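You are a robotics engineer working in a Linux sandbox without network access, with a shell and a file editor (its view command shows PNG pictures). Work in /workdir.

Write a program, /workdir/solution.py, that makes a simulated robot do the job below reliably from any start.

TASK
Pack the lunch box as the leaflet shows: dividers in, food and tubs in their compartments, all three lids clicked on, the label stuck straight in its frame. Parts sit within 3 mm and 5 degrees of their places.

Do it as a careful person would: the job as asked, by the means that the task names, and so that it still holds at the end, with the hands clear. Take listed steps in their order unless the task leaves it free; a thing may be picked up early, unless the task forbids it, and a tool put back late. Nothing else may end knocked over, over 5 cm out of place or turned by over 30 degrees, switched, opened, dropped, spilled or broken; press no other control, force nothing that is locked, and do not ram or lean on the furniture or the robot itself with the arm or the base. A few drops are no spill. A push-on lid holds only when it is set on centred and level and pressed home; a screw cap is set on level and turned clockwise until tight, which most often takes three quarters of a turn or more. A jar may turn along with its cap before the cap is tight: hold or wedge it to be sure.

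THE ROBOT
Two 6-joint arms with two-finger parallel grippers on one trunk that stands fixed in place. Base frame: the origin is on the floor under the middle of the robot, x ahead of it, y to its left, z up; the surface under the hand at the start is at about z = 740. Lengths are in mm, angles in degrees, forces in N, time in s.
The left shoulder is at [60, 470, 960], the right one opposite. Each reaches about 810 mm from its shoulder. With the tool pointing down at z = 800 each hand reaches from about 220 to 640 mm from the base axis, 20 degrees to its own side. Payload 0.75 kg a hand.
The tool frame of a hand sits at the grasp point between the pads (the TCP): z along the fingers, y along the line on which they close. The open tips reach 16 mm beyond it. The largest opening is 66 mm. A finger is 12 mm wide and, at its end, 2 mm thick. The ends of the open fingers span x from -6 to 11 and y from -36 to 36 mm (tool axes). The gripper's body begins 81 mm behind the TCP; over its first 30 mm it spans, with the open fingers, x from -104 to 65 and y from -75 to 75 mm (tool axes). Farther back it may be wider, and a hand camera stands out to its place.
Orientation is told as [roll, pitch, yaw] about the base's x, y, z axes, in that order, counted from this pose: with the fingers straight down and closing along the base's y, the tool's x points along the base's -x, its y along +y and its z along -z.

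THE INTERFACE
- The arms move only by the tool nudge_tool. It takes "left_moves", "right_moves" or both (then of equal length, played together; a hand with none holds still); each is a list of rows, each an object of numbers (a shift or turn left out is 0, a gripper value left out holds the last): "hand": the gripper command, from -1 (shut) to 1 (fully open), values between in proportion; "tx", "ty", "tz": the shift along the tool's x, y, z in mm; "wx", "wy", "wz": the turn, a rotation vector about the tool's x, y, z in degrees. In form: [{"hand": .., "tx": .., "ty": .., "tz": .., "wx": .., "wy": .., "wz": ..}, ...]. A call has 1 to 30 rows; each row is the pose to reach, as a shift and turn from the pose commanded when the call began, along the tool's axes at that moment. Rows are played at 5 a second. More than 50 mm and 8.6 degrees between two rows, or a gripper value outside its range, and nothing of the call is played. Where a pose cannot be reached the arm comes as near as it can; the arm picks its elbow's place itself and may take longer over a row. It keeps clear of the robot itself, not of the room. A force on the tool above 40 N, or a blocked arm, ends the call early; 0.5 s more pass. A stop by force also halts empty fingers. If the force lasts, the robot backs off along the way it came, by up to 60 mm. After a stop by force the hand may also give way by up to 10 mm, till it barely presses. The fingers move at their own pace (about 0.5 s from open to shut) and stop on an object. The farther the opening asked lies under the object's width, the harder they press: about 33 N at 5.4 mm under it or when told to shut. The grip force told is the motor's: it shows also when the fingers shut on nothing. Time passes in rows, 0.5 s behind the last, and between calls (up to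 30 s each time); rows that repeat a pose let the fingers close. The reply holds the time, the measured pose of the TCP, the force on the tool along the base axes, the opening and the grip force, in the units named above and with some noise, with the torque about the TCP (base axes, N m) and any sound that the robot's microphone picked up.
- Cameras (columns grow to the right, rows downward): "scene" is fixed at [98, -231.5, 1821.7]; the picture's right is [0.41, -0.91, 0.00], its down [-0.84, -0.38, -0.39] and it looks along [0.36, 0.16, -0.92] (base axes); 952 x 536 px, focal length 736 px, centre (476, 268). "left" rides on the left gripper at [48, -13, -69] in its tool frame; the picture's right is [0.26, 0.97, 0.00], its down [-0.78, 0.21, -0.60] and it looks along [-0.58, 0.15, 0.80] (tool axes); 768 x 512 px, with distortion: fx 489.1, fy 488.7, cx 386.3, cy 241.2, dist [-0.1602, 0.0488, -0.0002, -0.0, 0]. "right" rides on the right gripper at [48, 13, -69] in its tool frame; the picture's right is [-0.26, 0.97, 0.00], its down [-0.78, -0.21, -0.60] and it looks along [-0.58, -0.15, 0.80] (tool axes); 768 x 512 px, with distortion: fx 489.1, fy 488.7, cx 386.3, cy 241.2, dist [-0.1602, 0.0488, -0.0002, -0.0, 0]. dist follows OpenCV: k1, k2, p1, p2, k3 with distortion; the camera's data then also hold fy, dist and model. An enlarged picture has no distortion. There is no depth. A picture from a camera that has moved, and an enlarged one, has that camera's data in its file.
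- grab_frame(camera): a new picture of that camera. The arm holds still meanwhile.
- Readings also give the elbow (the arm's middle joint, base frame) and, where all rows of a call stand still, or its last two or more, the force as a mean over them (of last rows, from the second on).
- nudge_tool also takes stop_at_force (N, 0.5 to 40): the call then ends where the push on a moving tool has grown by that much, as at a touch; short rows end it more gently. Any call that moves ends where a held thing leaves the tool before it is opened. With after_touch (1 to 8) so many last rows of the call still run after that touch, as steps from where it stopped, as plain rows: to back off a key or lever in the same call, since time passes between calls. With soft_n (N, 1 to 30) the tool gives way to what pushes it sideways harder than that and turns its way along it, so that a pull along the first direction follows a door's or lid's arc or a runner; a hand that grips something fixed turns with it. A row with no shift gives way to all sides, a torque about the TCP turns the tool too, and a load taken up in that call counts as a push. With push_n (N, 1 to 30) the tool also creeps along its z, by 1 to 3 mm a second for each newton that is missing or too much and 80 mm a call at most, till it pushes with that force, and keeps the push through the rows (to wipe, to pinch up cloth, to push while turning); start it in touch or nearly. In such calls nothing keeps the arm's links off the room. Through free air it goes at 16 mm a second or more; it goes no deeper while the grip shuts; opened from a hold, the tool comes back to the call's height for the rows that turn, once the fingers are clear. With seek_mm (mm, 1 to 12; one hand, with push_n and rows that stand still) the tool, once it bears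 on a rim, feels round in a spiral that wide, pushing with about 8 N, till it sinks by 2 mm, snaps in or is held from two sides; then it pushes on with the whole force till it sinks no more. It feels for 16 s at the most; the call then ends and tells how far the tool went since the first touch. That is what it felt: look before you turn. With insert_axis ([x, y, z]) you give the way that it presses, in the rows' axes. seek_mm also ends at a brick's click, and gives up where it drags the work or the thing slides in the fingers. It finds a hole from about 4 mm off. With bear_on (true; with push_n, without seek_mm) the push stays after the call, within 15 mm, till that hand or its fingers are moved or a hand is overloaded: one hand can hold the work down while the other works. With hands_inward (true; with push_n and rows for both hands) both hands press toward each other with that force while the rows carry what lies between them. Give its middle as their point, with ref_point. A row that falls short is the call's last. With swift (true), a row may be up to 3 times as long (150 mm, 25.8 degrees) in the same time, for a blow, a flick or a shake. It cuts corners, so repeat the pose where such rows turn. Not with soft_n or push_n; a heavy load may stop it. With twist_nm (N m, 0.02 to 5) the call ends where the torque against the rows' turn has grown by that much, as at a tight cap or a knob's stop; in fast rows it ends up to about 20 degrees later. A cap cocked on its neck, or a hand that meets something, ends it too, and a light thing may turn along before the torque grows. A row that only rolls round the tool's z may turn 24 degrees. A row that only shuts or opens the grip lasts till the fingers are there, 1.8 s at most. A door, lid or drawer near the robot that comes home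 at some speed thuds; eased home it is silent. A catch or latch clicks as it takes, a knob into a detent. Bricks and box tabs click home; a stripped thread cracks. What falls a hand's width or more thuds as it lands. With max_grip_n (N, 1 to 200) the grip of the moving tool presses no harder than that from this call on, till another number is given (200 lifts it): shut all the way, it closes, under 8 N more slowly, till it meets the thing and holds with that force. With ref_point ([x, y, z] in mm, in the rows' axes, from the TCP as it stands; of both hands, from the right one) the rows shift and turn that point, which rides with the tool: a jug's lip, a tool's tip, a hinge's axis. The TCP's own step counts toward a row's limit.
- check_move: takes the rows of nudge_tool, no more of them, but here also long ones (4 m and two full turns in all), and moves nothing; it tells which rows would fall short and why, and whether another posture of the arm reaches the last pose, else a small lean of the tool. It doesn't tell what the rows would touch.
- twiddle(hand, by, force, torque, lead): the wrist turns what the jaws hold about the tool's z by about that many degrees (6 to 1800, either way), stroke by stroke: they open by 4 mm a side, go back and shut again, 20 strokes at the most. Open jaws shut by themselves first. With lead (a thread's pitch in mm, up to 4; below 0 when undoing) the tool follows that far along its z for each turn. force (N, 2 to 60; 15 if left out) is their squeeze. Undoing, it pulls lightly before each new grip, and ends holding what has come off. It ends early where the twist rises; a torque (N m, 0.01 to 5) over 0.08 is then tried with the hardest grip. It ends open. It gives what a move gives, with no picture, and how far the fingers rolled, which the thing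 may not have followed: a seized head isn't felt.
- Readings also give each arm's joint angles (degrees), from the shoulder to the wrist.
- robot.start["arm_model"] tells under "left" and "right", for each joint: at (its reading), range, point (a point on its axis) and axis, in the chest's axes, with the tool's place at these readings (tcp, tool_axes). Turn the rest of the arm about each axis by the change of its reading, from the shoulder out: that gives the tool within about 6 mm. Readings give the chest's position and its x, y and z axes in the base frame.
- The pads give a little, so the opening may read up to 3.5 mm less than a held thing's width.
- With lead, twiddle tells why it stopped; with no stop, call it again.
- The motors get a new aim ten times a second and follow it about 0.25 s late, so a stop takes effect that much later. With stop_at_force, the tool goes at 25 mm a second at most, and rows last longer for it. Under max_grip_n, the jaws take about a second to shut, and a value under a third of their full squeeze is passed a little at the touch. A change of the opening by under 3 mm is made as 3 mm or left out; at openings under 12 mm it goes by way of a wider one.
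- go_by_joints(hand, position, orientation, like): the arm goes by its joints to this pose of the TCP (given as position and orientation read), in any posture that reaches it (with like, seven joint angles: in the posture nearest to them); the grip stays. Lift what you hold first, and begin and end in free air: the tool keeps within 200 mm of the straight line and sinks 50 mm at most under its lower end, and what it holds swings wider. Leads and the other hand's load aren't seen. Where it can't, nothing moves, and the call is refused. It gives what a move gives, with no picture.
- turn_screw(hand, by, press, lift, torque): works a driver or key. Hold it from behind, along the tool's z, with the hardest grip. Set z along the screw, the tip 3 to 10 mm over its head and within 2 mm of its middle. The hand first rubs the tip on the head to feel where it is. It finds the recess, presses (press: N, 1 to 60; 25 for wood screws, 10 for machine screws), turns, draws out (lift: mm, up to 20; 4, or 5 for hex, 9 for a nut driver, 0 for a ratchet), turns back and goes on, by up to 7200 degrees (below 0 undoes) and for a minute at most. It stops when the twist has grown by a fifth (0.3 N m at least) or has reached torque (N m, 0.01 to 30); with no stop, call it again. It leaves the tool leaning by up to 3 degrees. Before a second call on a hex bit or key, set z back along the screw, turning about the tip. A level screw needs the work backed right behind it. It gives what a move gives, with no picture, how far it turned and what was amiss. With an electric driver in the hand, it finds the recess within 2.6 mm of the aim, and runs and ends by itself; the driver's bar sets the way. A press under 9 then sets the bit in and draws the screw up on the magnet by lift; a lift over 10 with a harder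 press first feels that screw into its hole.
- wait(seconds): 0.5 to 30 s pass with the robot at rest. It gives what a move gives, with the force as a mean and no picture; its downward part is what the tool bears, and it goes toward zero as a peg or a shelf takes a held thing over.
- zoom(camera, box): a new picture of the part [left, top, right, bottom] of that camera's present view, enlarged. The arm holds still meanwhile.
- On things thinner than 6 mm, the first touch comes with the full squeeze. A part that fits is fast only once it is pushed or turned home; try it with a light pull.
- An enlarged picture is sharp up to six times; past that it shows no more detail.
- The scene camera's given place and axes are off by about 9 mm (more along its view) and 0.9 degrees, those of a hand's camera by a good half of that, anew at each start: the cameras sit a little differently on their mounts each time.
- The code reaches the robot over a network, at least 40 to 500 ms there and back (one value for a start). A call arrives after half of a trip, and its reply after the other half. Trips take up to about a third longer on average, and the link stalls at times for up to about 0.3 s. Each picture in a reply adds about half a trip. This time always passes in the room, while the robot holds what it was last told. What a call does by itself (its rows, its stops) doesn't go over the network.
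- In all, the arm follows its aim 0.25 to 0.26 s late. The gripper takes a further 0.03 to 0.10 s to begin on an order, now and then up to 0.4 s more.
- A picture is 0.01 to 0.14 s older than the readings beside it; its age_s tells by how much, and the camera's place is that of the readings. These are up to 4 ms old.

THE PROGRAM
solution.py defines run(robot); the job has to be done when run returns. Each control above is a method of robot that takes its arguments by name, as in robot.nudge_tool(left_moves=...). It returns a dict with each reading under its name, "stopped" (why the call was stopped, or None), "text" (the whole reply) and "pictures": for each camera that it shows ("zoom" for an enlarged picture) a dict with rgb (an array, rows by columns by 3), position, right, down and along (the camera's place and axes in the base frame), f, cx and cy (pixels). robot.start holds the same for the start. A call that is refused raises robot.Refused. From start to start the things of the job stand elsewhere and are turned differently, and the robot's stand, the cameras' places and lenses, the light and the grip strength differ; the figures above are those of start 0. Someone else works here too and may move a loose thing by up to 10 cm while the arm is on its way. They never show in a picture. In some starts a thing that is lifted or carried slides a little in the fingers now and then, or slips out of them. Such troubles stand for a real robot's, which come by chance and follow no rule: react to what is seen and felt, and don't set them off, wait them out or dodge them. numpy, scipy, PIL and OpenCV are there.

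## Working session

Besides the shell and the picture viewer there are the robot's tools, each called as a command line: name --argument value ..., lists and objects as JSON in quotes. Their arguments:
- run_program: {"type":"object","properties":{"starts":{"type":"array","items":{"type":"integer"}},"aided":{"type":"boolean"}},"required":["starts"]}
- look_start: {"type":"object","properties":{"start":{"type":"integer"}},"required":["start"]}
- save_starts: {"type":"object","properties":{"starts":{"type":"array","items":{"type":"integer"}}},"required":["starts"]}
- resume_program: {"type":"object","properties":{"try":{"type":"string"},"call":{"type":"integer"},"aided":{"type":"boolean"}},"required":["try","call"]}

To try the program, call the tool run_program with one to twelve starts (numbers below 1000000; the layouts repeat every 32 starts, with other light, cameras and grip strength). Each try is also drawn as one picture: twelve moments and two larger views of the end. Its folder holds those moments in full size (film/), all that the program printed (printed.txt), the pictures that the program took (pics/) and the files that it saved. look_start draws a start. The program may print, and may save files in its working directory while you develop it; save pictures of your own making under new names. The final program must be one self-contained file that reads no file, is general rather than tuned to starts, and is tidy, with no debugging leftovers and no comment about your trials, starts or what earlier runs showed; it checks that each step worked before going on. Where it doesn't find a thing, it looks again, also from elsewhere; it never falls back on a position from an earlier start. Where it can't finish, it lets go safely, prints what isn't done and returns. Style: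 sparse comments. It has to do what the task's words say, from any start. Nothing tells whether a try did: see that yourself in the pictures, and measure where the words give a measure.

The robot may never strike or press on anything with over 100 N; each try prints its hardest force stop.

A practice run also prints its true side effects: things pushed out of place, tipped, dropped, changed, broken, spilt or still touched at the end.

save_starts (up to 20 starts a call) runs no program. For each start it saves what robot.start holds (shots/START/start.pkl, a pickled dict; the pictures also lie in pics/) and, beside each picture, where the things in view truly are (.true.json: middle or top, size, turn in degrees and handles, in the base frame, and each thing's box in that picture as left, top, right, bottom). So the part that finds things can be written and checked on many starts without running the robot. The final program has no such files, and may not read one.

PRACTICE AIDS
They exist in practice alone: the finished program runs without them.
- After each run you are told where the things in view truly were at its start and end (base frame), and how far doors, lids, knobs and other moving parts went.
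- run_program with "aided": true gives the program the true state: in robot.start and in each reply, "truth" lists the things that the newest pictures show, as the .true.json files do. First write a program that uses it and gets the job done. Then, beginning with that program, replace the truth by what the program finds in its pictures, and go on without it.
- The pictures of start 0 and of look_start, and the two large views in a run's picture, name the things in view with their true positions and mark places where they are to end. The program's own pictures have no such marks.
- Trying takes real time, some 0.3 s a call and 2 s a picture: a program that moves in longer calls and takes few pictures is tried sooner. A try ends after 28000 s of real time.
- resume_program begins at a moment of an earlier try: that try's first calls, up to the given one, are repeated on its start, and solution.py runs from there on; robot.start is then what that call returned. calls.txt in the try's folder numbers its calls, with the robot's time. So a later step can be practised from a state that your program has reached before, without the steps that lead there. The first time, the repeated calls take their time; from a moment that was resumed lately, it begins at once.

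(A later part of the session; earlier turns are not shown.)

```bash
cd /workdir && cat src/80_lids.py
```

```text
# ---------------------------------------------------------------- lids and label

TIP = np.array([2.5, 0.0, 16.2])
# The label bends at its thirds; it is pinched this deep at its near end.
FOLD, DEPTH = 70 / 3, 10.5
# How far it draws back as it is let go.
SLACK = 0.5


def pinch(turn, flip):
    """The tool's pose about the label's near fold."""
    R = rz(90 + turn) @ np.array([[0.0, 0, 1], [1, 0, 0], [0, 1, 0]]) @ rz(flip)
    return Pose([0, DEPTH - FOLD, 0], R) * Pose(-TIP)


def peeling(label, grip, slope):
    """The opening, and the tool's poses: before the label, round its end, bending that up, gripping it, and lifted."""
    tangent, fold = np.tan(np.radians(slope)), label * Pose([0, FOLD - 35, 0], rx(-slope))
    depth = 8.5 + 4.5 * tangent
    gap = depth * tangent + 10.5
    around = fold * Pose(rx(slope) @ [0, -FOLD, 0] + [0, FOLD + depth - DEPTH, gap / 2 - 4.5]) * grip
    rise = 4.5 * np.hypot(1, tangent) + FOLD * np.sin(max(0, np.radians(slope) - np.arcsin(min(1, gap / 2 / FOLD))))
    return gap, around * Pose([0, 0, -22]), around, around.up(rise), fold * grip, (fold * grip).up(22)


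def laying(frame, grip, steep, slope):
    """The tool's pose at which the label's far edge lies on its line and its far third has this slope.

    Below zero that third lies flat and the middle one comes down too.
    """
    far, middle = max(slope, 0), max((steep + 1.9 * slope) / 2.9, 2)
    return frame * Pose([0, 35, 0] + (rx(-far) + rx(-middle)) @ [0, -FOLD, 0], rx(-steep)) * grip


def level(pose, z):
    return standing(*pose.p[:2], z, pose.yaw)


class Job(Packer):
    def fingertips(self, point):
        """The arm and the tool's pose that best put the shut fingers on a point from above."""
        options = []
        for arm, pitch in itertools.product(self.arms, (0, 10, 20, 30)):
            tool = Pose(point, rz(bearing(point - arm.shoulder)) @ ry(-pitch) @ DOWNWARD) * Pose(-TIP)
            found = reach_cost(arm, tool, 40)
            if found:
                options.append((found[0] + pitch / 4, len(options), arm, tool))
        if not options:
            raise Failed("no hand reaches the place to press")
        return min(options)[2:]

    def poise(self, point):
        arm, tool = self.fingertips(point)
        for _ in range(3):
            try:
                self.travel(arm, tool.up(22), gap=0, level=CARRY + 15)
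                arm.go(tool.up(7), speed=40)
                arm.settle(tool.up(7), 1.0, TIP, 1.5, 1.5)
                return arm, tool
            except Mishap as mishap:
                dbg("   mishap", mishap)
                self.park(arm)
        raise Failed("the %s hand doesn't get to where it has to press" % arm.side)

    def snaps(self):
        return sum(arm.snaps for arm in self.arms)

    def press(self, point, most):
        """Presses harder and harder on a point until something snaps."""
        arm, tool = self.poise(point)
        q, snaps = arm.joints(tool, arm.q, 0.5, 0.0), arm.snaps
        for force in range(0, most + 1, 5):
            start, end = arm.command, arm.pressing(q, TIP, force)
            done = arm.send([start + (end - start) * part for part in (0.4, 0.8, 1.0)])
            dbg("      press", force, tool.to(arm.pose), arm.force)
            if arm.snaps > snaps or not done:
                break
        arm.send([arm.pressing(q, TIP, 0)] * done + [q])
        arm.go(tool.up(20), speed=50)
        self.park(arm)

    def clicked_on(self, lid):
        """Sets a lid on and presses it. Returns whether it was heard to snap."""
        snaps = self.snaps()
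        self.fetch(lid)
        view = self.track_box() if lid.kind is TUB_LID else self.scene(lid.pose.p, 140)
        seen = self.resight(view, lid, 10, 4)
        dbg("   lid lies", seen, lid.place.to(lid.seat), true_seat(lid))
        if lid.miss()[0] < (5 if lid.kind is TUB_LID else 20):
            self.press(lid.pose(UP * lid.kind.height), 15 if self.snaps() > snaps else 50)
        return self.snaps() > snaps

    def cap(self, tub, contents):
        """Clicks a round lid on a tub; from then on the two are one thing."""
        lid = self.of_kind(TUB_LID)[0]
        for _ in range(5):
            lid.place = tub.seat.up(25.5)
            if self.clicked_on(lid):
                self.things.remove(lid)
                tub.kind, tub.seat = CAPPED_TUB, level(lid.seat, FLOOR)
                tub.limit, tub.placings = 1.6, 0
                self.inspect()
                return self.pack(contents)
            self.fetch(lid, aside=True)
            self.inspect()
            self.pack(contents)
        raise Failed("the lid doesn't click on the %s" % tub.kind.name)

    def make_room(self, contents):
        """Draws the box by its far wall off the robot's platform, if the big lid would meet that."""
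        for _ in range(3):
            lack = 13 - PLATFORM.distance(self.box.pose(BIG_LID.hull)).min()
            if lack < 0:
                return
            side = max(np.r_[np.eye(3)[:2], -np.eye(3)[:2]], key=lambda way: self.box.pose.R[0] @ way)
            arm, tool = self.poise(self.box.pose(side * (BOX - 17) + [0, 20 * side[0], BOX[2] - 8]))
            outward = self.box.pose.R @ side
            arm.go(tool, tool.shifted(outward * (lack + 19)), speed=15, free=False)
            dbg("   drawn", lack, tool.to(arm.pose), arm.force)
            arm.go(arm.pose.shifted(-6 * outward), speed=15)
            self.park(arm)
            self.inspect()
            self.pack(contents)

    def close(self):
        """Clicks the big lid on; from then on the box is known by the lid's frame."""
        lid = self.of_kind(BIG_LID)[0]
        for _ in range(5):
            if self.clicked_on(lid):
                yaw = self.box.pose.yaw
                self.things = self.of_kind(LABEL)
                self.box.kind = CLOSED_BOX
                self.box.put(standing(*lid.pose.p[:2], TABLE, yaw + wrap(lid.pose.yaw - yaw, 180)))
                return
            lid.put(lid.pose.up(TABLE + BOX[2] - 2.5 - lid.pose.p[2]), self.box)
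        raise Failed("the big lid doesn't click on")

    def frame(self):
        return self.box.pose.up(CLOSED_BOX.height)

    def label_plan(self, label):
        """The arm, its grip, and how steep the label's end is as it is taken and as it is laid."""
        solids = self.solids(label) + [Solid(standing(0, 0, 0), 2000, 2000, TABLE)]

        def cost(arm, tools, gap):
            joints = [arm.joints(tool, None, 10, 6) for tool in tools]
            span = min(norm(tool([0, 0, -arm.hand]) - arm.shoulder) for tool in tools)
            if any(q is None for q in joints) or span < 220 or np.ptp(joints, axis=0).max() > 70:
                return np.inf
            points = hand_points(round(gap))
            room = clearance(tools, points[points[:, 2] < -25], solids).min()
            bend = min(abs(q[4]) for q in joints)
            if room < 6 or bend < 11:
                return np.inf
            return max(0, 18 - room) ** 2 / 12 + max(0, 22 - bend) ** 2 / 15 + max(0, 235 - span) / 5 + (joints[0][5] / 150) ** 4

        options = []
        for arm, turn, flip in itertools.product(self.arms, (0, -12, 12, -24, 24), (180, 0)):
            grip = pinch(turn, flip)
            takes = [(cost(arm, poses, gap) + ((slope - 25) / 14) ** 2, slope) for slope in range(15, 56, 5)
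                     for gap, *poses in [peeling(label.pose, grip, slope)]]
            lays = [(cost(arm, [laying(self.frame(), grip, steep, slope) for slope in (steep, -90)], 8)
                     + ((steep - 55 - flip / 30) / 14) ** 2, steep) for steep in range(55, 86, 5)]
            options.append((min(takes)[0] + min(lays)[0] + (turn / 12) ** 2, len(options), arm, grip, min(takes)[1], min(lays)[1]))
        dbg("label plan", min(options)[:2], min(options)[4:])
        if min(options)[0] == np.inf:
            raise Failed("the label can't be brought to its frame")
        return min(options)[2:]

    def peel(self, label, arm, grip, slope):
        gap, before = peeling(label.pose, grip, slope)[:2]
        self.travel(arm, before, gap=gap, level=CARRY + 30)
        pose, fitting, visible = fit_pose(LABEL, label.pose, [self.glance(arm)], [4, 4, 3, 0.5, 0.5, 2], 9.0)
        dbg("   label", label.pose.to(pose), "fit %.2f vis %.2f" % (fitting, visible), truth_of("label"))
        if fitting < 0.6 or visible < 0.25:
            raise Mishap("the label isn't where it was")
        _, before, around, bending, gripping, lifted = peeling(pose, grip, slope)
        arm.go(before, around * Pose([0, 0, -7]), speed=30)
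        arm.settle(around * Pose([0, 0, -7]), 1.5, TIP, 1.5, 1.5)
        arm.go(around, bending, gripping, speed=25, free=False)
        dbg("   pinch", gripping.to(arm.pose), arm.width, self.glance(arm) and truth_of("label"))
        arm.set_gap(0, slack=False)
        dbg("   pinched", gripping.to(arm.pose), arm.width, self.glance(arm) and truth_of("label"))
        arm.go(lifted, speed=20, free=False)

    def frame_seen(self, view, frame):
        """The frame's pose by its thin lines, near the given one, or None."""
        lines, top = view.ridges(6, frame.p), Pose(UP * CLOSED_BOX.height)
        box = frame * top.inv()
        # One edge of a line is easily taken for the other, so the fit starts from all sides.
        guesses = [box * Pose([x, y, 0]) for x, y in ((0, 0), (-2.5, 0), (2.5, 0), (0, -2.5), (0, 2.5))]
        guesses += [pose for _, pose in search(lines, CLOSED_BOX, box.p, 12, box.p[2], box.yaw, 3, True)[:1]]
        fits = [fit_pose(CLOSED_BOX, guess, [lines], [2, 2, 0.5, 0.02, 0.02, 2], 2.5, guess * top) for guess in guesses]
        box, fitting, visible = max(fits, key=lambda fit: fit[1] - 0.015 * norm(fit[0].p - box.p))
        dbg("      frame", (frame.inv() * box * top).p, "%.1f fit %.2f vis %.2f" % ((frame.inv() * box).yaw, fitting, visible))
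        return box * top if fitting > 0.45 and visible > 0.1 else None

    def label_miss(self, view, frame, slope):
        """Where the label would come to lie, in the frame's axes, by its red band."""
        edge = Pose([0, BAND.half[1], 0])
        tilted = Pose(R=rx(-slope)) * edge.inv()
        band = frame * Pose([0, 35, 0]) * tilted
        for _, pose in search(view, BAND, band.p, 18, band.p[2], band.yaw, 12)[:2]:
            line = frame * level(frame.inv() * pose * edge, 0)
            band, fitting, visible = fit_pose(BAND, line * tilted, [view], [4, 4, 0.4, 5 if slope else 1, 1, 5], 4.0, line)
            miss = level(frame.inv() * band * edge, 0) * Pose([0, -35, 0])
            dbg("      band", miss.p, "%.1f tilt %.0f fit %.2f vis %.2f" % (miss.yaw, band.tilt, fitting, visible), truth_of("label"), truth_of("cream"))
            if fitting > 0.6 and visible > 0.4:
                return miss
        raise Mishap("the label isn't seen over its frame")

    def steer(self, arm, grip, steep, frame, creep):
        """Steers the label while only its far edge touches. Returns the frame, the frame to aim at and the true grip."""
        aim, slope, height = frame, max(20, steep - 40), frame.p[2]
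        arm.go(laying(aim, grip, steep, steep), speed=25)
        for step in range(8):
            tool, lifted = (laying(aim, grip, steep, angle) for angle in (slope, steep))
            arm.go(tool, speed=25)
            arm.settle(tool, 0.7 if step else 2.0, TIP, 1.2, 0.8)
            view, before = self.glance(arm), frame
            frame = self.frame_seen(view, level(frame, height)) or frame
            miss = self.label_miss(view, frame, slope).shifted([0, creep, 0])
            # What the label is off along its length comes of how deep it is gripped.
            aim = level(arm.pose * tool.inv() * aim, frame.p[2]) * miss.inv()
            deeper = np.array([0, (frame.inv() * aim).p[1], 0])
            aim, grip = aim * Pose(-deeper), grip.shifted(deeper)
            if slope < 18 and norm(miss.p) < 1.1 and abs(miss.yaw) < 1.7:
                break
            # If the box has come along, the glue has taken hold.
            if step and norm((frame.p - before.p)[:2]) > 1.5:
                arm.go(lifted.up(2), speed=20, free=False)
            slope = 14
        return level(frame, height), aim, grip

    def lay(self, label, arm, grip, steep):
        """Lowers the label into its frame and lets go if it lies right; else peels it off again."""
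        frame, creep, grip = self.frame(), 0.0, grip.shifted([0, -3.5, 0])
        for landing in range(5):
            self.travel(arm, laying(frame, grip, steep, steep).up(12), label,
                        (Pose([0, FOLD - 35, 0]) * grip).inv(), level=CARRY + 30 * (landing == 0))
            frame = self.frame_seen(self.glance(arm), level(frame, self.frame().p[2]))
            if not frame:
                raise Mishap("the frame isn't where it was")
            frame, aim, grip = self.steer(arm, grip, steep, frame, creep)
            tools = [laying(aim, grip, steep, slope) for slope in (steep, 14, 6, 0, -12, -90)]
            arm.go(*tools[2:], speed=15, free=False)
            view = self.glance(arm)
            frame = self.frame_seen(view, frame) or frame
            miss = self.label_miss(view, frame, 0).shifted([0, -SLACK, 0])
            if max(norm(miss.p) / 3, abs(miss.yaw) / 5) < 0.5 + 0.12 * landing:
                break
            creep += 0.7 * miss.p[1]
            arm.go(*tools[-2::-1], speed=15, free=False)
        else:
            raise Mishap("the label doesn't come to lie straight")
        arm.set_gap(8, slack=False)
        away = tools[-1].shifted(aim.R @ [0, -9, 0]) * Pose([0, 0, -12])
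        arm.go(away, away.up(25), speed=20)
        self.box.put(level(frame, TABLE))
        label.put(self.frame(), self.box)

    def rub_down(self):
        spots = [self.frame()([x, y, 0]) for y in (FOLD, 0, -FOLD) for x in (-12, 12)]
        arm, first = self.poise(spots[0])
        commands = []
        for spot in spots:
            tool = first.shifted(spot - spots[0])
            above, q = (arm.joints(tool.up(height), arm.q, 0.5, 0.0) for height in (8, 0))
            commands += [above] * 2 + [arm.pressing(q, TIP, force) for force in (0, 6, 10, 10, 10, 0)] + [above]
        arm.send(commands)
        arm.go(tool.up(25), speed=50)
        self.park(arm)

    def stick(self):
        label, peeled = self.of_kind(LABEL)[0], False
        for _ in range(4):
            checkpoint(self)
            try:
                self.track_box()
                peeled = peeled and not self.resight(self.scene(label.pose.p, 90), label, 8, 4)
                if not peeled:
                    self.update(label)
                    arm, grip, slope, steep = self.label_plan(label)
                    self.peel(label, arm, grip, slope)
                    peeled = True
                self.lay(label, arm, grip, steep)
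                break
            except Mishap as mishap:
                dbg("   mishap", mishap)
                self.park(self.right)
                self.park(self.left)
        else:
            raise Failed("the label isn't on the lid")
        self.rub_down()
        view = self.track_box()
        miss = self.label_miss(view, self.frame_seen(view, self.frame()) or self.frame(), 0)
        if norm(miss.p) > 3 or abs(miss.yaw) > 5:
            raise Failed("the label doesn't lie straight in its frame")

    def undone(self):
        return [thing.kind.name for thing in self.things
                if thing.kind in (TUB_LID, BIG_LID, LABEL) or thing.miss()[0] > 3 or thing.miss()[1] > 5]

    def let_go(self):
        """Sets down whatever a hand still holds and takes the hands away."""
        for arm in self.arms:
            try:
                if arm.gap == 0 and arm.width > 0.8:
                    arm.go(arm.pose.up(TABLE + 8 - arm.pose(TIP)[2]), speed=25, free=False, stop_at_force=8)
                    arm.set_gap(min(OPENING, arm.width + 12))
                self.park(arm)
            except (Failed, self.robot.Refused):
                continue

    def run(self):
        contents = [thing for thing in self.things if thing.kind not in (TUB_LID, BIG_LID, LABEL)]
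        self.calibrate()
        self.survey()
        for arm in self.arms:
            self.park(arm)
        self.pack(contents)
        for tub in self.of_kind(RADISH, SAUCE):
            self.cap(tub, contents)
        self.make_room(contents)
        self.close()
        self.stick()


def leaflet():
    """The things in the order of packing. X runs along the box to the right, Y to the back."""
    return [Thing(LONG), Thing(SHORT, -40, yaw=90), Thing(SHORT, 40, yaw=90),
            Thing(CROQUETTE, -80, 43), Thing(RIB, 0, 43),
            Thing(BITE, 61, 61.5), Thing(BITE, 100, 61.5), Thing(BITE, 80.5, 25),
            Thing(ROLL, -80, -63), Thing(ROLL, -80, -23),
            Thing(RADISH, 0, -43), Thing(SAUCE, 80, -43), Thing(TUB_LID), Thing(TUB_LID),
            Thing(BIG_LID, z=BOX[2] - SKIRT), Thing(LABEL)]


def run(robot):
    job = Job(robot, leaflet())
    try:
        job.run()
        print("The lunch box is packed, closed and labelled.")
    except Exception as reason:
        print("Not finished: %s. Still to do: %s." % (reason, ", ".join(job.undone())))
        job.let_go()
```

```bash
cd /workdir && cat dev/see.py dev/ev.sh dev/calls.py; ls runs/060_start76 runs/060_start76/film; python3 dev/calls.py 060_start76 743 790 2>/dev/null | cut -c1-200 | head -60
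```

```text
exec(open('/workdir/dev/lib.py').read())
# see.py run scale cols call...
V=views(sys.argv[1]); calls=[int(a) for a in sys.argv[4:]] or list(V)
print(list(V))
save('v/a.png',sheet([overlay(V[k]) for k in calls],int(sys.argv[3]),float(sys.argv[2]),calls))
#!/bin/bash
# ev.sh run first last [drop] : the log between two calls without routine lines
awk -v a=$2 -v b=$3 '{ if (match($0,/^\[[0-9]+\]/)) n=substr($0,2,RLENGTH-2)+0; if (n>=a && n<=b) print }' /workdir/runs/$1/dev.txt | grep -v -E "${4:-sight|traced|lies| way | came }" | cut -c1-${5:-190}
exec(open('/workdir/dev/lib.py').read())
n=sys.argv[1]; a,b=int(sys.argv[2]),int(sys.argv[3]); L=load(n); R=Replay(n); c=state(n,before(n,a),R)
for k in range(a,b+1):
    nm,kw,r=L[k]
    for arm in c.arms:
        if arm.side+'_moves' in kw:
            arm.read(r); rows=kw[arm.side+'_moves']; print(k,arm.side[0],len(rows),r['time_s'],arm.pose(PAD),np.array([rows[-1][x] for x in('tx','ty','tz')]).round(1),rows[-1].get('hand'),arm.force,arm.q,arm.width)
runs/060_start76:
calls.txt
cp_132.pkl
cp_164.pkl
cp_177.pkl
cp_199.pkl
cp_227.pkl
cp_250.pkl
cp_268.pkl
cp_299.pkl
cp_318.pkl
cp_334.pkl
cp_346.pkl
cp_372.pkl
cp_388.pkl
cp_408.pkl
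cp_442.pkl
cp_457.pkl
cp_481.pkl
cp_502.pkl
cp_527.pkl
cp_552.pkl
cp_574.pkl
cp_600.pkl
cp_618.pkl
cp_65.pkl
cp_653.pkl
cp_670.pkl
cp_708.pkl
cp_743.pkl
cp_98.pkl
dev.txt
film
film.png
log.pkl
pics
printed.txt
solution.py
views.pkl

runs/060_start76/film:
00_0s.png
01_38s.png
02_96s.png
03_155s.png
04_269s.png
05_377s.png
06_592s.png
07_830s.png
08_1029s.png
09_1207s.png
10_1495s.png
11_1696s.png
743 r 18 1605.6 [ 276.23 -521.97 1056.06] [ 273.2 -197.7 -228.3] None [4.1 0.2 2.5] [-16.3  -25.47 113.75   1.2   91.65  -1.17] 0.0
746 r 15 1611.1 [ 491.84 -366.15  957.4 ] [-156.4  216.7  109.1] -0.48765220339055093 [ 0.4 -0.8  2.3] [  9.89  -3.44 127.01  48.06  13.38 -65.81] 17.0
748 r 4 1614.3 [ 491.68 -382.91  891.96] [19.4  2.   6.6] -0.48765220339055093 [ 0.9 -0.9  1.2] [ 20.94   6.05 132.56  66.41 -18.59 -90.97] 17.0
749 r 16 1618.5 [ 412.39 -455.42  825.07] [113.7  13.8  -9.3] -0.48765220339055093 [-2.8 -2.5  2.7] [  34.37   23.55  138.38   84.99  -58.68 -115.73] 17.0
751 r 7 1621.4 [ 420.   -463.59  819.72] [ 2.2 -0.4 14.2] None [-3.3 -0.5  3.8] [  32.07   24.98  137.8    82.17  -58.16 -114.39] 17.0
752 r 9 1624.1 [ 424.55 -468.06  823.37] [ 0.6 -8.2  3.4] None [-3.8 -0.7  2.2] [  30.65   24.08  137.61   81.51  -57.37 -115.3 ] 17.0
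754 r 1 1626.1 [ 424.58 -467.05  824.15] [0. 0. 0.] -1.0 [-4.3 -0.8  3.1] [  30.83   23.93  137.55   81.76  -57.38 -115.66] 0.0
756 r 10 1629.8 [ 424.82 -467.78  846.5 ] [  6.1 -22.8 -12.8] None [ 4.  2. -5.] [  30.75   19.15  137.95   84.49  -57.26 -120.39] 0.0
757 r 15 1633.8 [ 459.4  -266.3   914.24] [-165.3  -28.6 -135.1] None [-0.1 -0.4 -3.7] [ 37.36   4.71 133.06  57.22 -22.37 -97.19] 0.0
758 r 2 1635.1 [ 441.74 -227.8   927.24] [-36.4  17.6 -14.6] None [-0.5  1.1 -2.6] [ 38.82   2.09 132.06  50.05 -13.63 -90.64] 0.0
760 r 16 1640.7 [ 345.48 -212.01  857.02] [77.1 45.4 16.1] None [0.9 0.6 2.9] [ 60.17  15.26 116.7  -45.13  52.23   1.76] 0.0
762 r 3 1643.0 [ 344.98 -209.57  848.24] [-7.3  0.3  4.5] None [-3.7 -5.1  0.6] [ 60.24  16.55 116.69 -45.38  51.08   2.63] 0.0
763 r 9 1645.7 [ 329.19 -208.32  832.33] [ 1.1 27.5  7. ] None [ 0.9 -0.2  2.6] [ 62.8   17.71 119.32 -47.75  49.33   8.71] 0.0
765 r 2 1647.9 [ 328.01 -208.02  830.06] [-0.9 -1.4 -4.1] None [ 2.7  4.5 -2.8] [ 62.94  17.81 119.75 -48.14  48.67   9.51] 0.0
767 r 15 1652.7 [ 323.66 -209.3   812.76] [-1.6 17.2 17. ] None [1.8 1.3 2.2] [ 63.49  20.05 120.83 -50.08  46.71  13.26] 0.0
769 r 1 1654.8 [ 322.56 -209.99  811.09] [0. 0. 0.] -0.7575757575757576 [-1.2  0.   1.8] [ 63.49  20.25 120.83 -49.73  46.73  13.11] 8.2
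770 r 19 1659.5 [ 308.07 -207.12  847.52] [  2.1 -14.5 -45.1] None [ 1.  -0.2 -4.2] [ 65.99  14.45 120.58 -45.55  52.4    9.12] 8.2
771 r 16 1663.7 [ 368.25 -196.35  819.24] [ -4.9 -32.7  69.8] -1.0 [-0.3  0.5  2.8] [ 42.67  24.31 102.79  -3.26  52.98   2.53] 0.0
772 r 4 1665.4 [ 371.24 -193.95  813.1 ] [-0.5 -0.2 14.2] None [-1.7 -0.4 14.6] [ 42.67  25.14 102.8   -3.34  51.34   2.66] 0.0
773 r 1 1666.6 [ 371.66 -193.68  809.74] [-1.  -0.2  3.2] None [-4.2 -3.1 14.2] [ 42.65  25.87 102.32  -3.32  51.58   2.62] 0.0
774 r 1 1667.7 [ 371.24 -193.82  806.55] [ 3.5 -0.9  3.1] None [ 0.1  2.3 10.5] [ 42.68  26.29 102.35  -3.33  51.33   2.66] 0.0
775 r 1 1668.8 [ 370.51 -194.43  805.27] [-0.9 -1.2 -8.6] None [4.5 6.  0.8] [ 42.68  26.41 102.45  -3.33  51.31   2.67] 0.0
776 r 1 1669.9 [ 369.07 -196.39  805.28] [ 0.9 -0.1 -1.7] None [ 5.1  6.7 -0.2] [ 42.56  26.12 102.98  -3.21  51.18   2.68] 0.0
777 r 30 1676.8 [ 345.61 -219.7   799.29] [33.1  1.5 14.3] None [ 0.1  1.2 13.4] [ 42.44  22.14 111.58  -3.59  46.45   3.01] 0.0
778 r 24 1682.6 [ 319.84 -220.9   799.73] [ 12.3  14.8 -14.4] None [1.7 2.6 0.5] [ 44.99  19.79 115.63  -3.59  45.55   5.01] 0.0
779 r 5 1684.5 [ 321.12 -221.41  819.68] [ -3.4  -2.3 -22.1] None [-0.4 -1.2  0.1] [ 44.84  17.16 114.81  -3.67  48.91   5.05] 0.0
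780 r 15 1688.5 [ 276.68 -521.53 1053.8 ] [ 244.7 -207.9 -228. ] None [ 0.5  1.1 -4.2] [-16.25 -25.21 114.     1.3   91.44  -1.02] 0.0
```

```bash
cd /workdir && cat dev/lib.py; cat dev/x_common.py dev/x_all.py dev/build.sh; tail -40 runs/060_start76/dev.txt | cut -c1-260
```

```text
import sys, glob, pickle, os, json
sys.path.insert(0,'/workdir/dev')
exec(''.join(open(f).read() for f in sorted(glob.glob('/workdir/src/*.py'))), globals())
from sheet import sheet, save
np.set_printoptions(precision=2, suppress=True, linewidth=200)
def start(s): return pickle.load(open(f'/workdir/shots/{s}/start.pkl','rb'))
def truth(s):
    seen={}
    for c in ('scene','left','right'):
        for t in json.load(open(f'/workdir/shots/{s}/pics/000_{c}.true.json'))['things']: seen[(t['name'],tuple(t['centre']))]=t
    return list(seen.values())
def rundir(n):
    return sorted(glob.glob(f'/workdir/runs/{int(n):03d}_*'))[0] if str(n).isdigit() else sorted(glob.glob(f'/workdir/runs/{n}*'))[0]
def load(n):
    d=rundir(n); f=open(d+'/log.pkl','rb'); L=[]
    while True:
        try: L.append(pickle.load(f))
        except EOFError: break
    files=sorted(glob.glob(d+'/pics/*.png'),key=lambda s:int(os.path.basename(s).split('_')[0])); by={}
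    for x in files: by.setdefault(x.split('_')[-1][:-4],[]).append(x)
    for name,kw,r in L:
        for c,p in r['pictures'].items(): p['file']=by[c].pop(0)
    return L
def rgb(p):
    p=dict(p); p['rgb']=cv2.imread(p['file'])[...,::-1].copy(); return p
class Done(BaseException): pass
class Replay:
    class Refused(Exception): pass
    def __init__(s,n):
        s.L=load(n); s.n=0; s.start=s.get(0)
    def get(s,i):
        r=dict(s.L[i][2]); r['pictures']={c:rgb(p) for c,p in r['pictures'].items()}; return r
    def __getattr__(s,name):
        def call(**kw):
            s.n+=1
            if s.n>=len(s.L) or s.L[s.n][0]!=name: raise Done(f'diverged at {s.n} {name}')
            return s.get(s.n)
        return call
class Still:
    def __init__(s,st): s.start=st
def draw(view,P,col=(0,255,0),im=None,r=1):
    im=np.clip(view.rgb,0,255).astype(np.uint8) if im is None else im
    for u in view.project(np.reshape(P,(-1,3))):
        if np.abs(u).max()<5000: cv2.circle(im,tuple(np.round(u*16).astype(int).tolist()),int(16*r),col,-1,cv2.LINE_AA,4)
    return im

def true_scene(s):
    st=start(s); p=st['pictures']['scene']; v=View(p,told_pose(p))
    ts=[t for t in json.load(open(f'/workdir/shots/{s}/pics/000_scene.true.json'))['things'] if 'box' in t and max(t['size'])<75]
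    X=np.array([t['centre'] for t in ts]); uv=np.array([[(t['box'][0]+t['box'][2])/2,(t['box'][1]+t['box'][3])/2] for t in ts])
    x=solve(lambda y:(v.project(X,v.pose.nudged(y))-uv).ravel()/0.6,np.zeros(6),[9,9,12,1,1,1],scale=2.0,rounds=8)[0]
    return v.pose.nudged(x)

def dbg(*a): print(*a)
def checkpoint(s): pass
def truth_of(*a): return ''
def pic(n,call):
    f=glob.glob(rundir(n)+'/pics/%03d_*.png'%call)[0]; p=json.load(open(f[:-3]+'json')) if os.path.exists(f[:-3]+'json') else {}
    return f
def views(n):
    L=load(n); f=open(rundir(n)+'/views.pkl','rb'); out={}; src=open(rundir(n)+'/solution.py').read()
    first=int(src.split('\n_CALL=')[1].split()[0]) if '\n_CALL=' in src else 0
    class Lazy(dict):
        def __getitem__(s,k):
            c,p,R,h,w=dict.__getitem__(s,k); r=L[c-first][2]; v=View(rgb(list(r['pictures'].values())[0]),Pose(p,R),w)
            v.hidden=np.unpackbits(h)[:v.hidden.size].reshape(v.hidden.shape).astype(bool); v.truth=r.get('truth'); v.name=list(r['pictures'])[0]+str(L[c-first][1].get('camera')); return v
    out=Lazy()
    while True:
        try: e=pickle.load(f); out[e[0]]=e
        except EOFError: return out
def state(n,call,robot=None):
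    class U(pickle.Unpickler):
        def persistent_load(s,i): return robot if i in('robot','reply') else globals()[i[2:]] if i[0]=='g' else np.zeros(eval(i[2:]),np.uint8)
    return U(open(rundir(n)+'/cp_%d.pkl'%call,'rb')).load()
def overlay(v,items=(),dim=True):
    im=np.clip(v.rgb,0,255).astype(np.uint8)
    if dim: im[cv2.morphologyEx(v.hidden.view(np.uint8),cv2.MORPH_GRADIENT,np.ones((2,2)))>0]=(0,120,255)
    for k,P in items: draw(v,P(k.outline(P,v.pose.p)[0]),im=im,r=0.8)
    return im
def edgeview(v,k,P,mm=3,crop=None,scale=1):
    """outline (green) and found edges (red)"""
    sc=v.pixels_per_mm(P.p); img=cv2.GaussianBlur(k.image(v.rgb,v.brightness),(0,0),max(0.5,0.2*k.rough*sc))
    o=placed(P,k.outline(P,v.pose.p)); ok,uv,nrm,vis=v.edges(img,o,max(2,round(mm*sc)),0.3/max(1,0.25*k.rough*sc))
    pu=v.project(o[0]); lo=np.maximum(pu.min(0)-20,0).astype(int); hi=np.minimum(pu.max(0)+20,v.size).astype(int)
    im=overlay(v)[lo[1]:hi[1],lo[0]:hi[0]]; scale=crop/max(im.shape[:2]) if crop else scale
    im=cv2.resize(im,None,fx=scale,fy=scale,interpolation=cv2.INTER_CUBIC)
    for pts,col in ((pu,(0,255,0)),(uv[ok],(0,0,255))):
        for u in pts: cv2.circle(im,tuple(np.round(((u-lo+0.5)*scale-0.5)*16).astype(int).tolist()),20,col,-1,cv2.LINE_AA,4)
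    return im
def before(n,call):
    cps=sorted(int(f.split('_')[-1][:-4]) for f in glob.glob(rundir(n)+'/cp_*.pkl')); return max(c for c in cps if c<=call)


def boot(robot):
    c = restored()
    if c:
        for a in c.arms:
            a.read(robot.start)
            if not hasattr(a, 'calibrated'): a.calibrated = a.offset
        for t in c.things + [c.box]:
            t.tries = 0
            for k, v in vars(Thing(LUNCH_BOX)).items():
                if not hasattr(t, k): setattr(t, k, v)
    else:
        c = Job(robot, leaflet()); c.calibrate(); dbg('box', c.box.pose.p, c.box.pose.yaw, truth_of('cream lunch'), [a.white for a in c.arms], c.scene_white)
        c.survey()
        for t in c.things:
            if not t.pose: dbg(t.kind.name, 'MISSING')
        for a in c.arms: c.park(a)
    return c


def run(robot):
    c = boot(robot)
    try:
        contents = [t for t in c.things if t.kind not in (TUB_LID, BIG_LID, LABEL)]
        if c.box.kind is LUNCH_BOX:
            c.pack(contents)
            for tub in c.of_kind(RADISH, SAUCE): c.cap(tub, contents)
            c.make_room(contents); c.close()
        c.stick()
        print('DONE')
    except (Failed, robot.Refused) as reason:
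        print('FAILED', reason); _tb.print_exc(file=_sys.stdout); c.let_go()
#!/bin/bash
# build.sh final | build.sh [-r RUN CALL] [extra dev files]
cd /workdir
if [ "$1" = final ]; then cat src/*.py | grep -v -E '^\s*(dbg|checkpoint)\(' > solution.py
else
  cat src/*.py > solution.py
  if [ "$1" = -r ]; then
    python3 -c "
import glob,base64,zlib
f=glob.glob('runs/$2*/cp_$3.pkl')[0]
print('\n_CALL=$3\n_STATE=%r'%base64.b64encode(zlib.compress(open(f,'rb').read())).decode())" >> solution.py || exit 1
    shift 3
  fi
  cat "$@" dev/wrap.py >> solution.py
fi
python3 -m py_compile solution.py
[732]       came [ 1.27 -2.01 -0.89 -0.34 -0.21  0.07]
[736]       press 0 [-1.05  0.39  1.24  0.09  0.16 -0.17] [0.2 1.3 6.8]
[737]       press 5 [-0.85  0.49  1.14  0.09  0.16 -0.17] [-0.5  0.9 11.4]
[738]       press 10 [-0.65  0.36  1.03  0.07  0.02 -0.18] [ 1.5  1.9 17.1]
[739]       press 15 [-0.65  0.26  0.93  0.08  0.02 -0.08] [ 1.9  2.6 20.9]
   <call 740 t=1598.0> None ['heard: snap']
[740]       press 20 [-1.04  0.24  0.03  0.07  0.01 -0.09] [ 2.   1.7 24.8]
== checkpoint 743 t 1605.6
[744]       sight box [ 346.63 -208.82  740.  ] -89.5 score 1 fit 1.00 vis 1.00 [([347.0, -210.0, 765.0], -90.0, 0)]
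[745] label plan (np.float64(1.4842626958873155), 2) (30, 60)
[748]       way [-3.55 -1.2  -8.88 -0.09  1.39 -0.14]
[749]       came [-0.   -0.57 -1.69 -0.4   0.39  0.26]
[750]    label [-1.19  0.91  1.   -0.09 -0.12 -0.03] fit 0.96 vis 0.82 [([450.0, -484.0, 815.0], -121.0, 0)]
[753]    pinch [-0.9  -0.46 -2.02  0.18  0.2   0.07] 17.0 [([450.0, -484.0, 816.0], -121.0, 0)]
[755]    pinched [-0.88  0.55 -1.25  0.12  0.28  0.18] 0.0 [([435.0, -475.0, 836.0], -121.0, 80)]
[757]       way [-1.09 -2.62 -3.62 -0.38  0.16 -0.2 ]
[760]       came [-1.97 -3.66 -7.57 -0.85  0.48 -0.05]
[761]       frame [-0.44 -0.22  0.21] -0.0 fit 0.71 vis 0.49
[764]       frame [ 0.24  0.04 -0.18] -0.1 fit 0.89 vis 0.50
[764]       band [-0.35  0.69  0.  ] 0.0 tilt 17 fit 1.00 vis 0.62 [([356.0, -210.0, 813.0], -90.0, 33)] [([347.0, -210.0, 765.0], -90.0, 0)]
[766]       frame [-0.08  0.03 -0.18] 0.1 fit 0.86 vis 0.50
[766]       band [-1.01 -0.26  0.  ] 0.1 tilt 14 fit 1.00 vis 0.62 [([354.0, -209.0, 812.0], -90.0, 31)] [([347.0, -210.0, 765.0], -90.0, 0)]
[768]       frame [-0.28  0.34 -0.3 ] -0.0 fit 0.88 vis 0.57
[768]       band [0.58 0.1  0.  ] -0.2 tilt 2 fit 1.00 vis 0.67 [([352.0, -211.0, 803.0], -90.0, 3)] [([347.0, -210.0, 765.0], -90.0, 0)]
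[771]       came [-1.41  0.04 -1.46  0.11  0.17  0.26]
[781]       sight box [ 347.22 -209.69  740.  ] -85.6 score 1 fit 0.04 vis 1.00 [([321.0, -237.0, 765.0], -90.0, 0)]
[782]       sight box [ 319.92 -235.03  740.  ] -89.8 score 1 fit 0.92 vis 1.00 [([321.0, -237.0, 765.0], -90.0, 0)]
[783]       sight box [ 320.04 -235.55  740.  ] -89.8 score 1 fit 1.00 vis 1.00 [([321.0, -237.0, 765.0], -90.0, 0)]
[783]       frame [-0.08  0.11 -0.4 ] 0.0 fit 0.99 vis 1.00
FAILED the label isn't seen over its frame
Traceback (most recent call last):
  File "solution.py", line 2557, in run
    c.stick()
    ~~~~~~~^^
  File "solution.py", line 2477, in stick
    miss = self.label_miss(view, self.frame_seen(view, self.frame()) or self.frame(), 0)
  File "solution.py", line 2391, in label_miss
    raise Mishap("the label isn't seen over its frame")
<run_path>.Mishap: the label isn't seen over its frame
real 1851 s, cpu 147 s, sim 1688.5
```

```bash
cd /workdir && python3 dev/see.py 060_start76 0.62 3 750 753 755 761 764 768 781 783 | tail -1 | cut -c1-100; for r in runs/060_*; do grep -h -E "pinched" $r/dev.txt | cut -c1-150; done
```

```text
[3, 4, 58, 59, 60, 61, 62, 63, 66, 69, 78, 79, 83, 86, 98, 99, 102, 111, 112, 118, 120, 132, 133, 13
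[694]    pinched [-1.09  1.16  1.12  0.23 -0.04 -0.08] 0.0 [([510.0, -510.0, 822.0], -89.0, 0)]
[800]    pinched [ 0.1  -0.05  0.31  0.13 -0.17  0.12] 0.0 [([598.0, -443.0, 820.0], -76.0, 0)]
[806]    pinched [ 0.16  2.14 -0.18  0.2   0.03  0.42] 0.2 [([487.0, -458.0, 822.0], -79.0, 0)]
[762]    pinched [ 0.64 -0.34 -0.57  0.04  0.21 -0.06] 0.0 [([543.0, -485.0, 836.0], -62.0, 68)]
[795]    pinched [ 0.56 -0.95  0.79 -0.19  0.08 -0.32] 0.3 [([455.0, -388.0, 838.0], -68.0, 88)]
[745]    pinched [ 0.84 -2.26  0.39  0.03 -0.07 -0.21] 0.4 [([611.0, -417.0, 820.0], -89.0, 0)]
[650]    pinched [ 0.41 -0.14  0.07 -0.35 -0.12  0.2 ] 0.0 [([451.0, -485.0, 821.0], -121.0, 0)]
[867]    pinched [ 0.26 -0.42 -0.03 -0.31 -0.06  0.11] 0.0 [([529.0, -417.0, 820.0], -112.0, 0)]
[750]    pinched [ 0.56  0.95 -0.46  0.41  0.31  0.01] 0.0 [([606.0, -471.0, 820.0], -56.0, 0)]
[755]    pinched [-0.88  0.55 -1.25  0.12  0.28  0.18] 0.0 [([435.0, -475.0, 836.0], -121.0, 80)]
[792]    pinched [ 0.69  0.39  0.07  0.38 -0.26  0.21] 0.0 [([532.0, -525.0, 820.0], -59.0, 0)]
```

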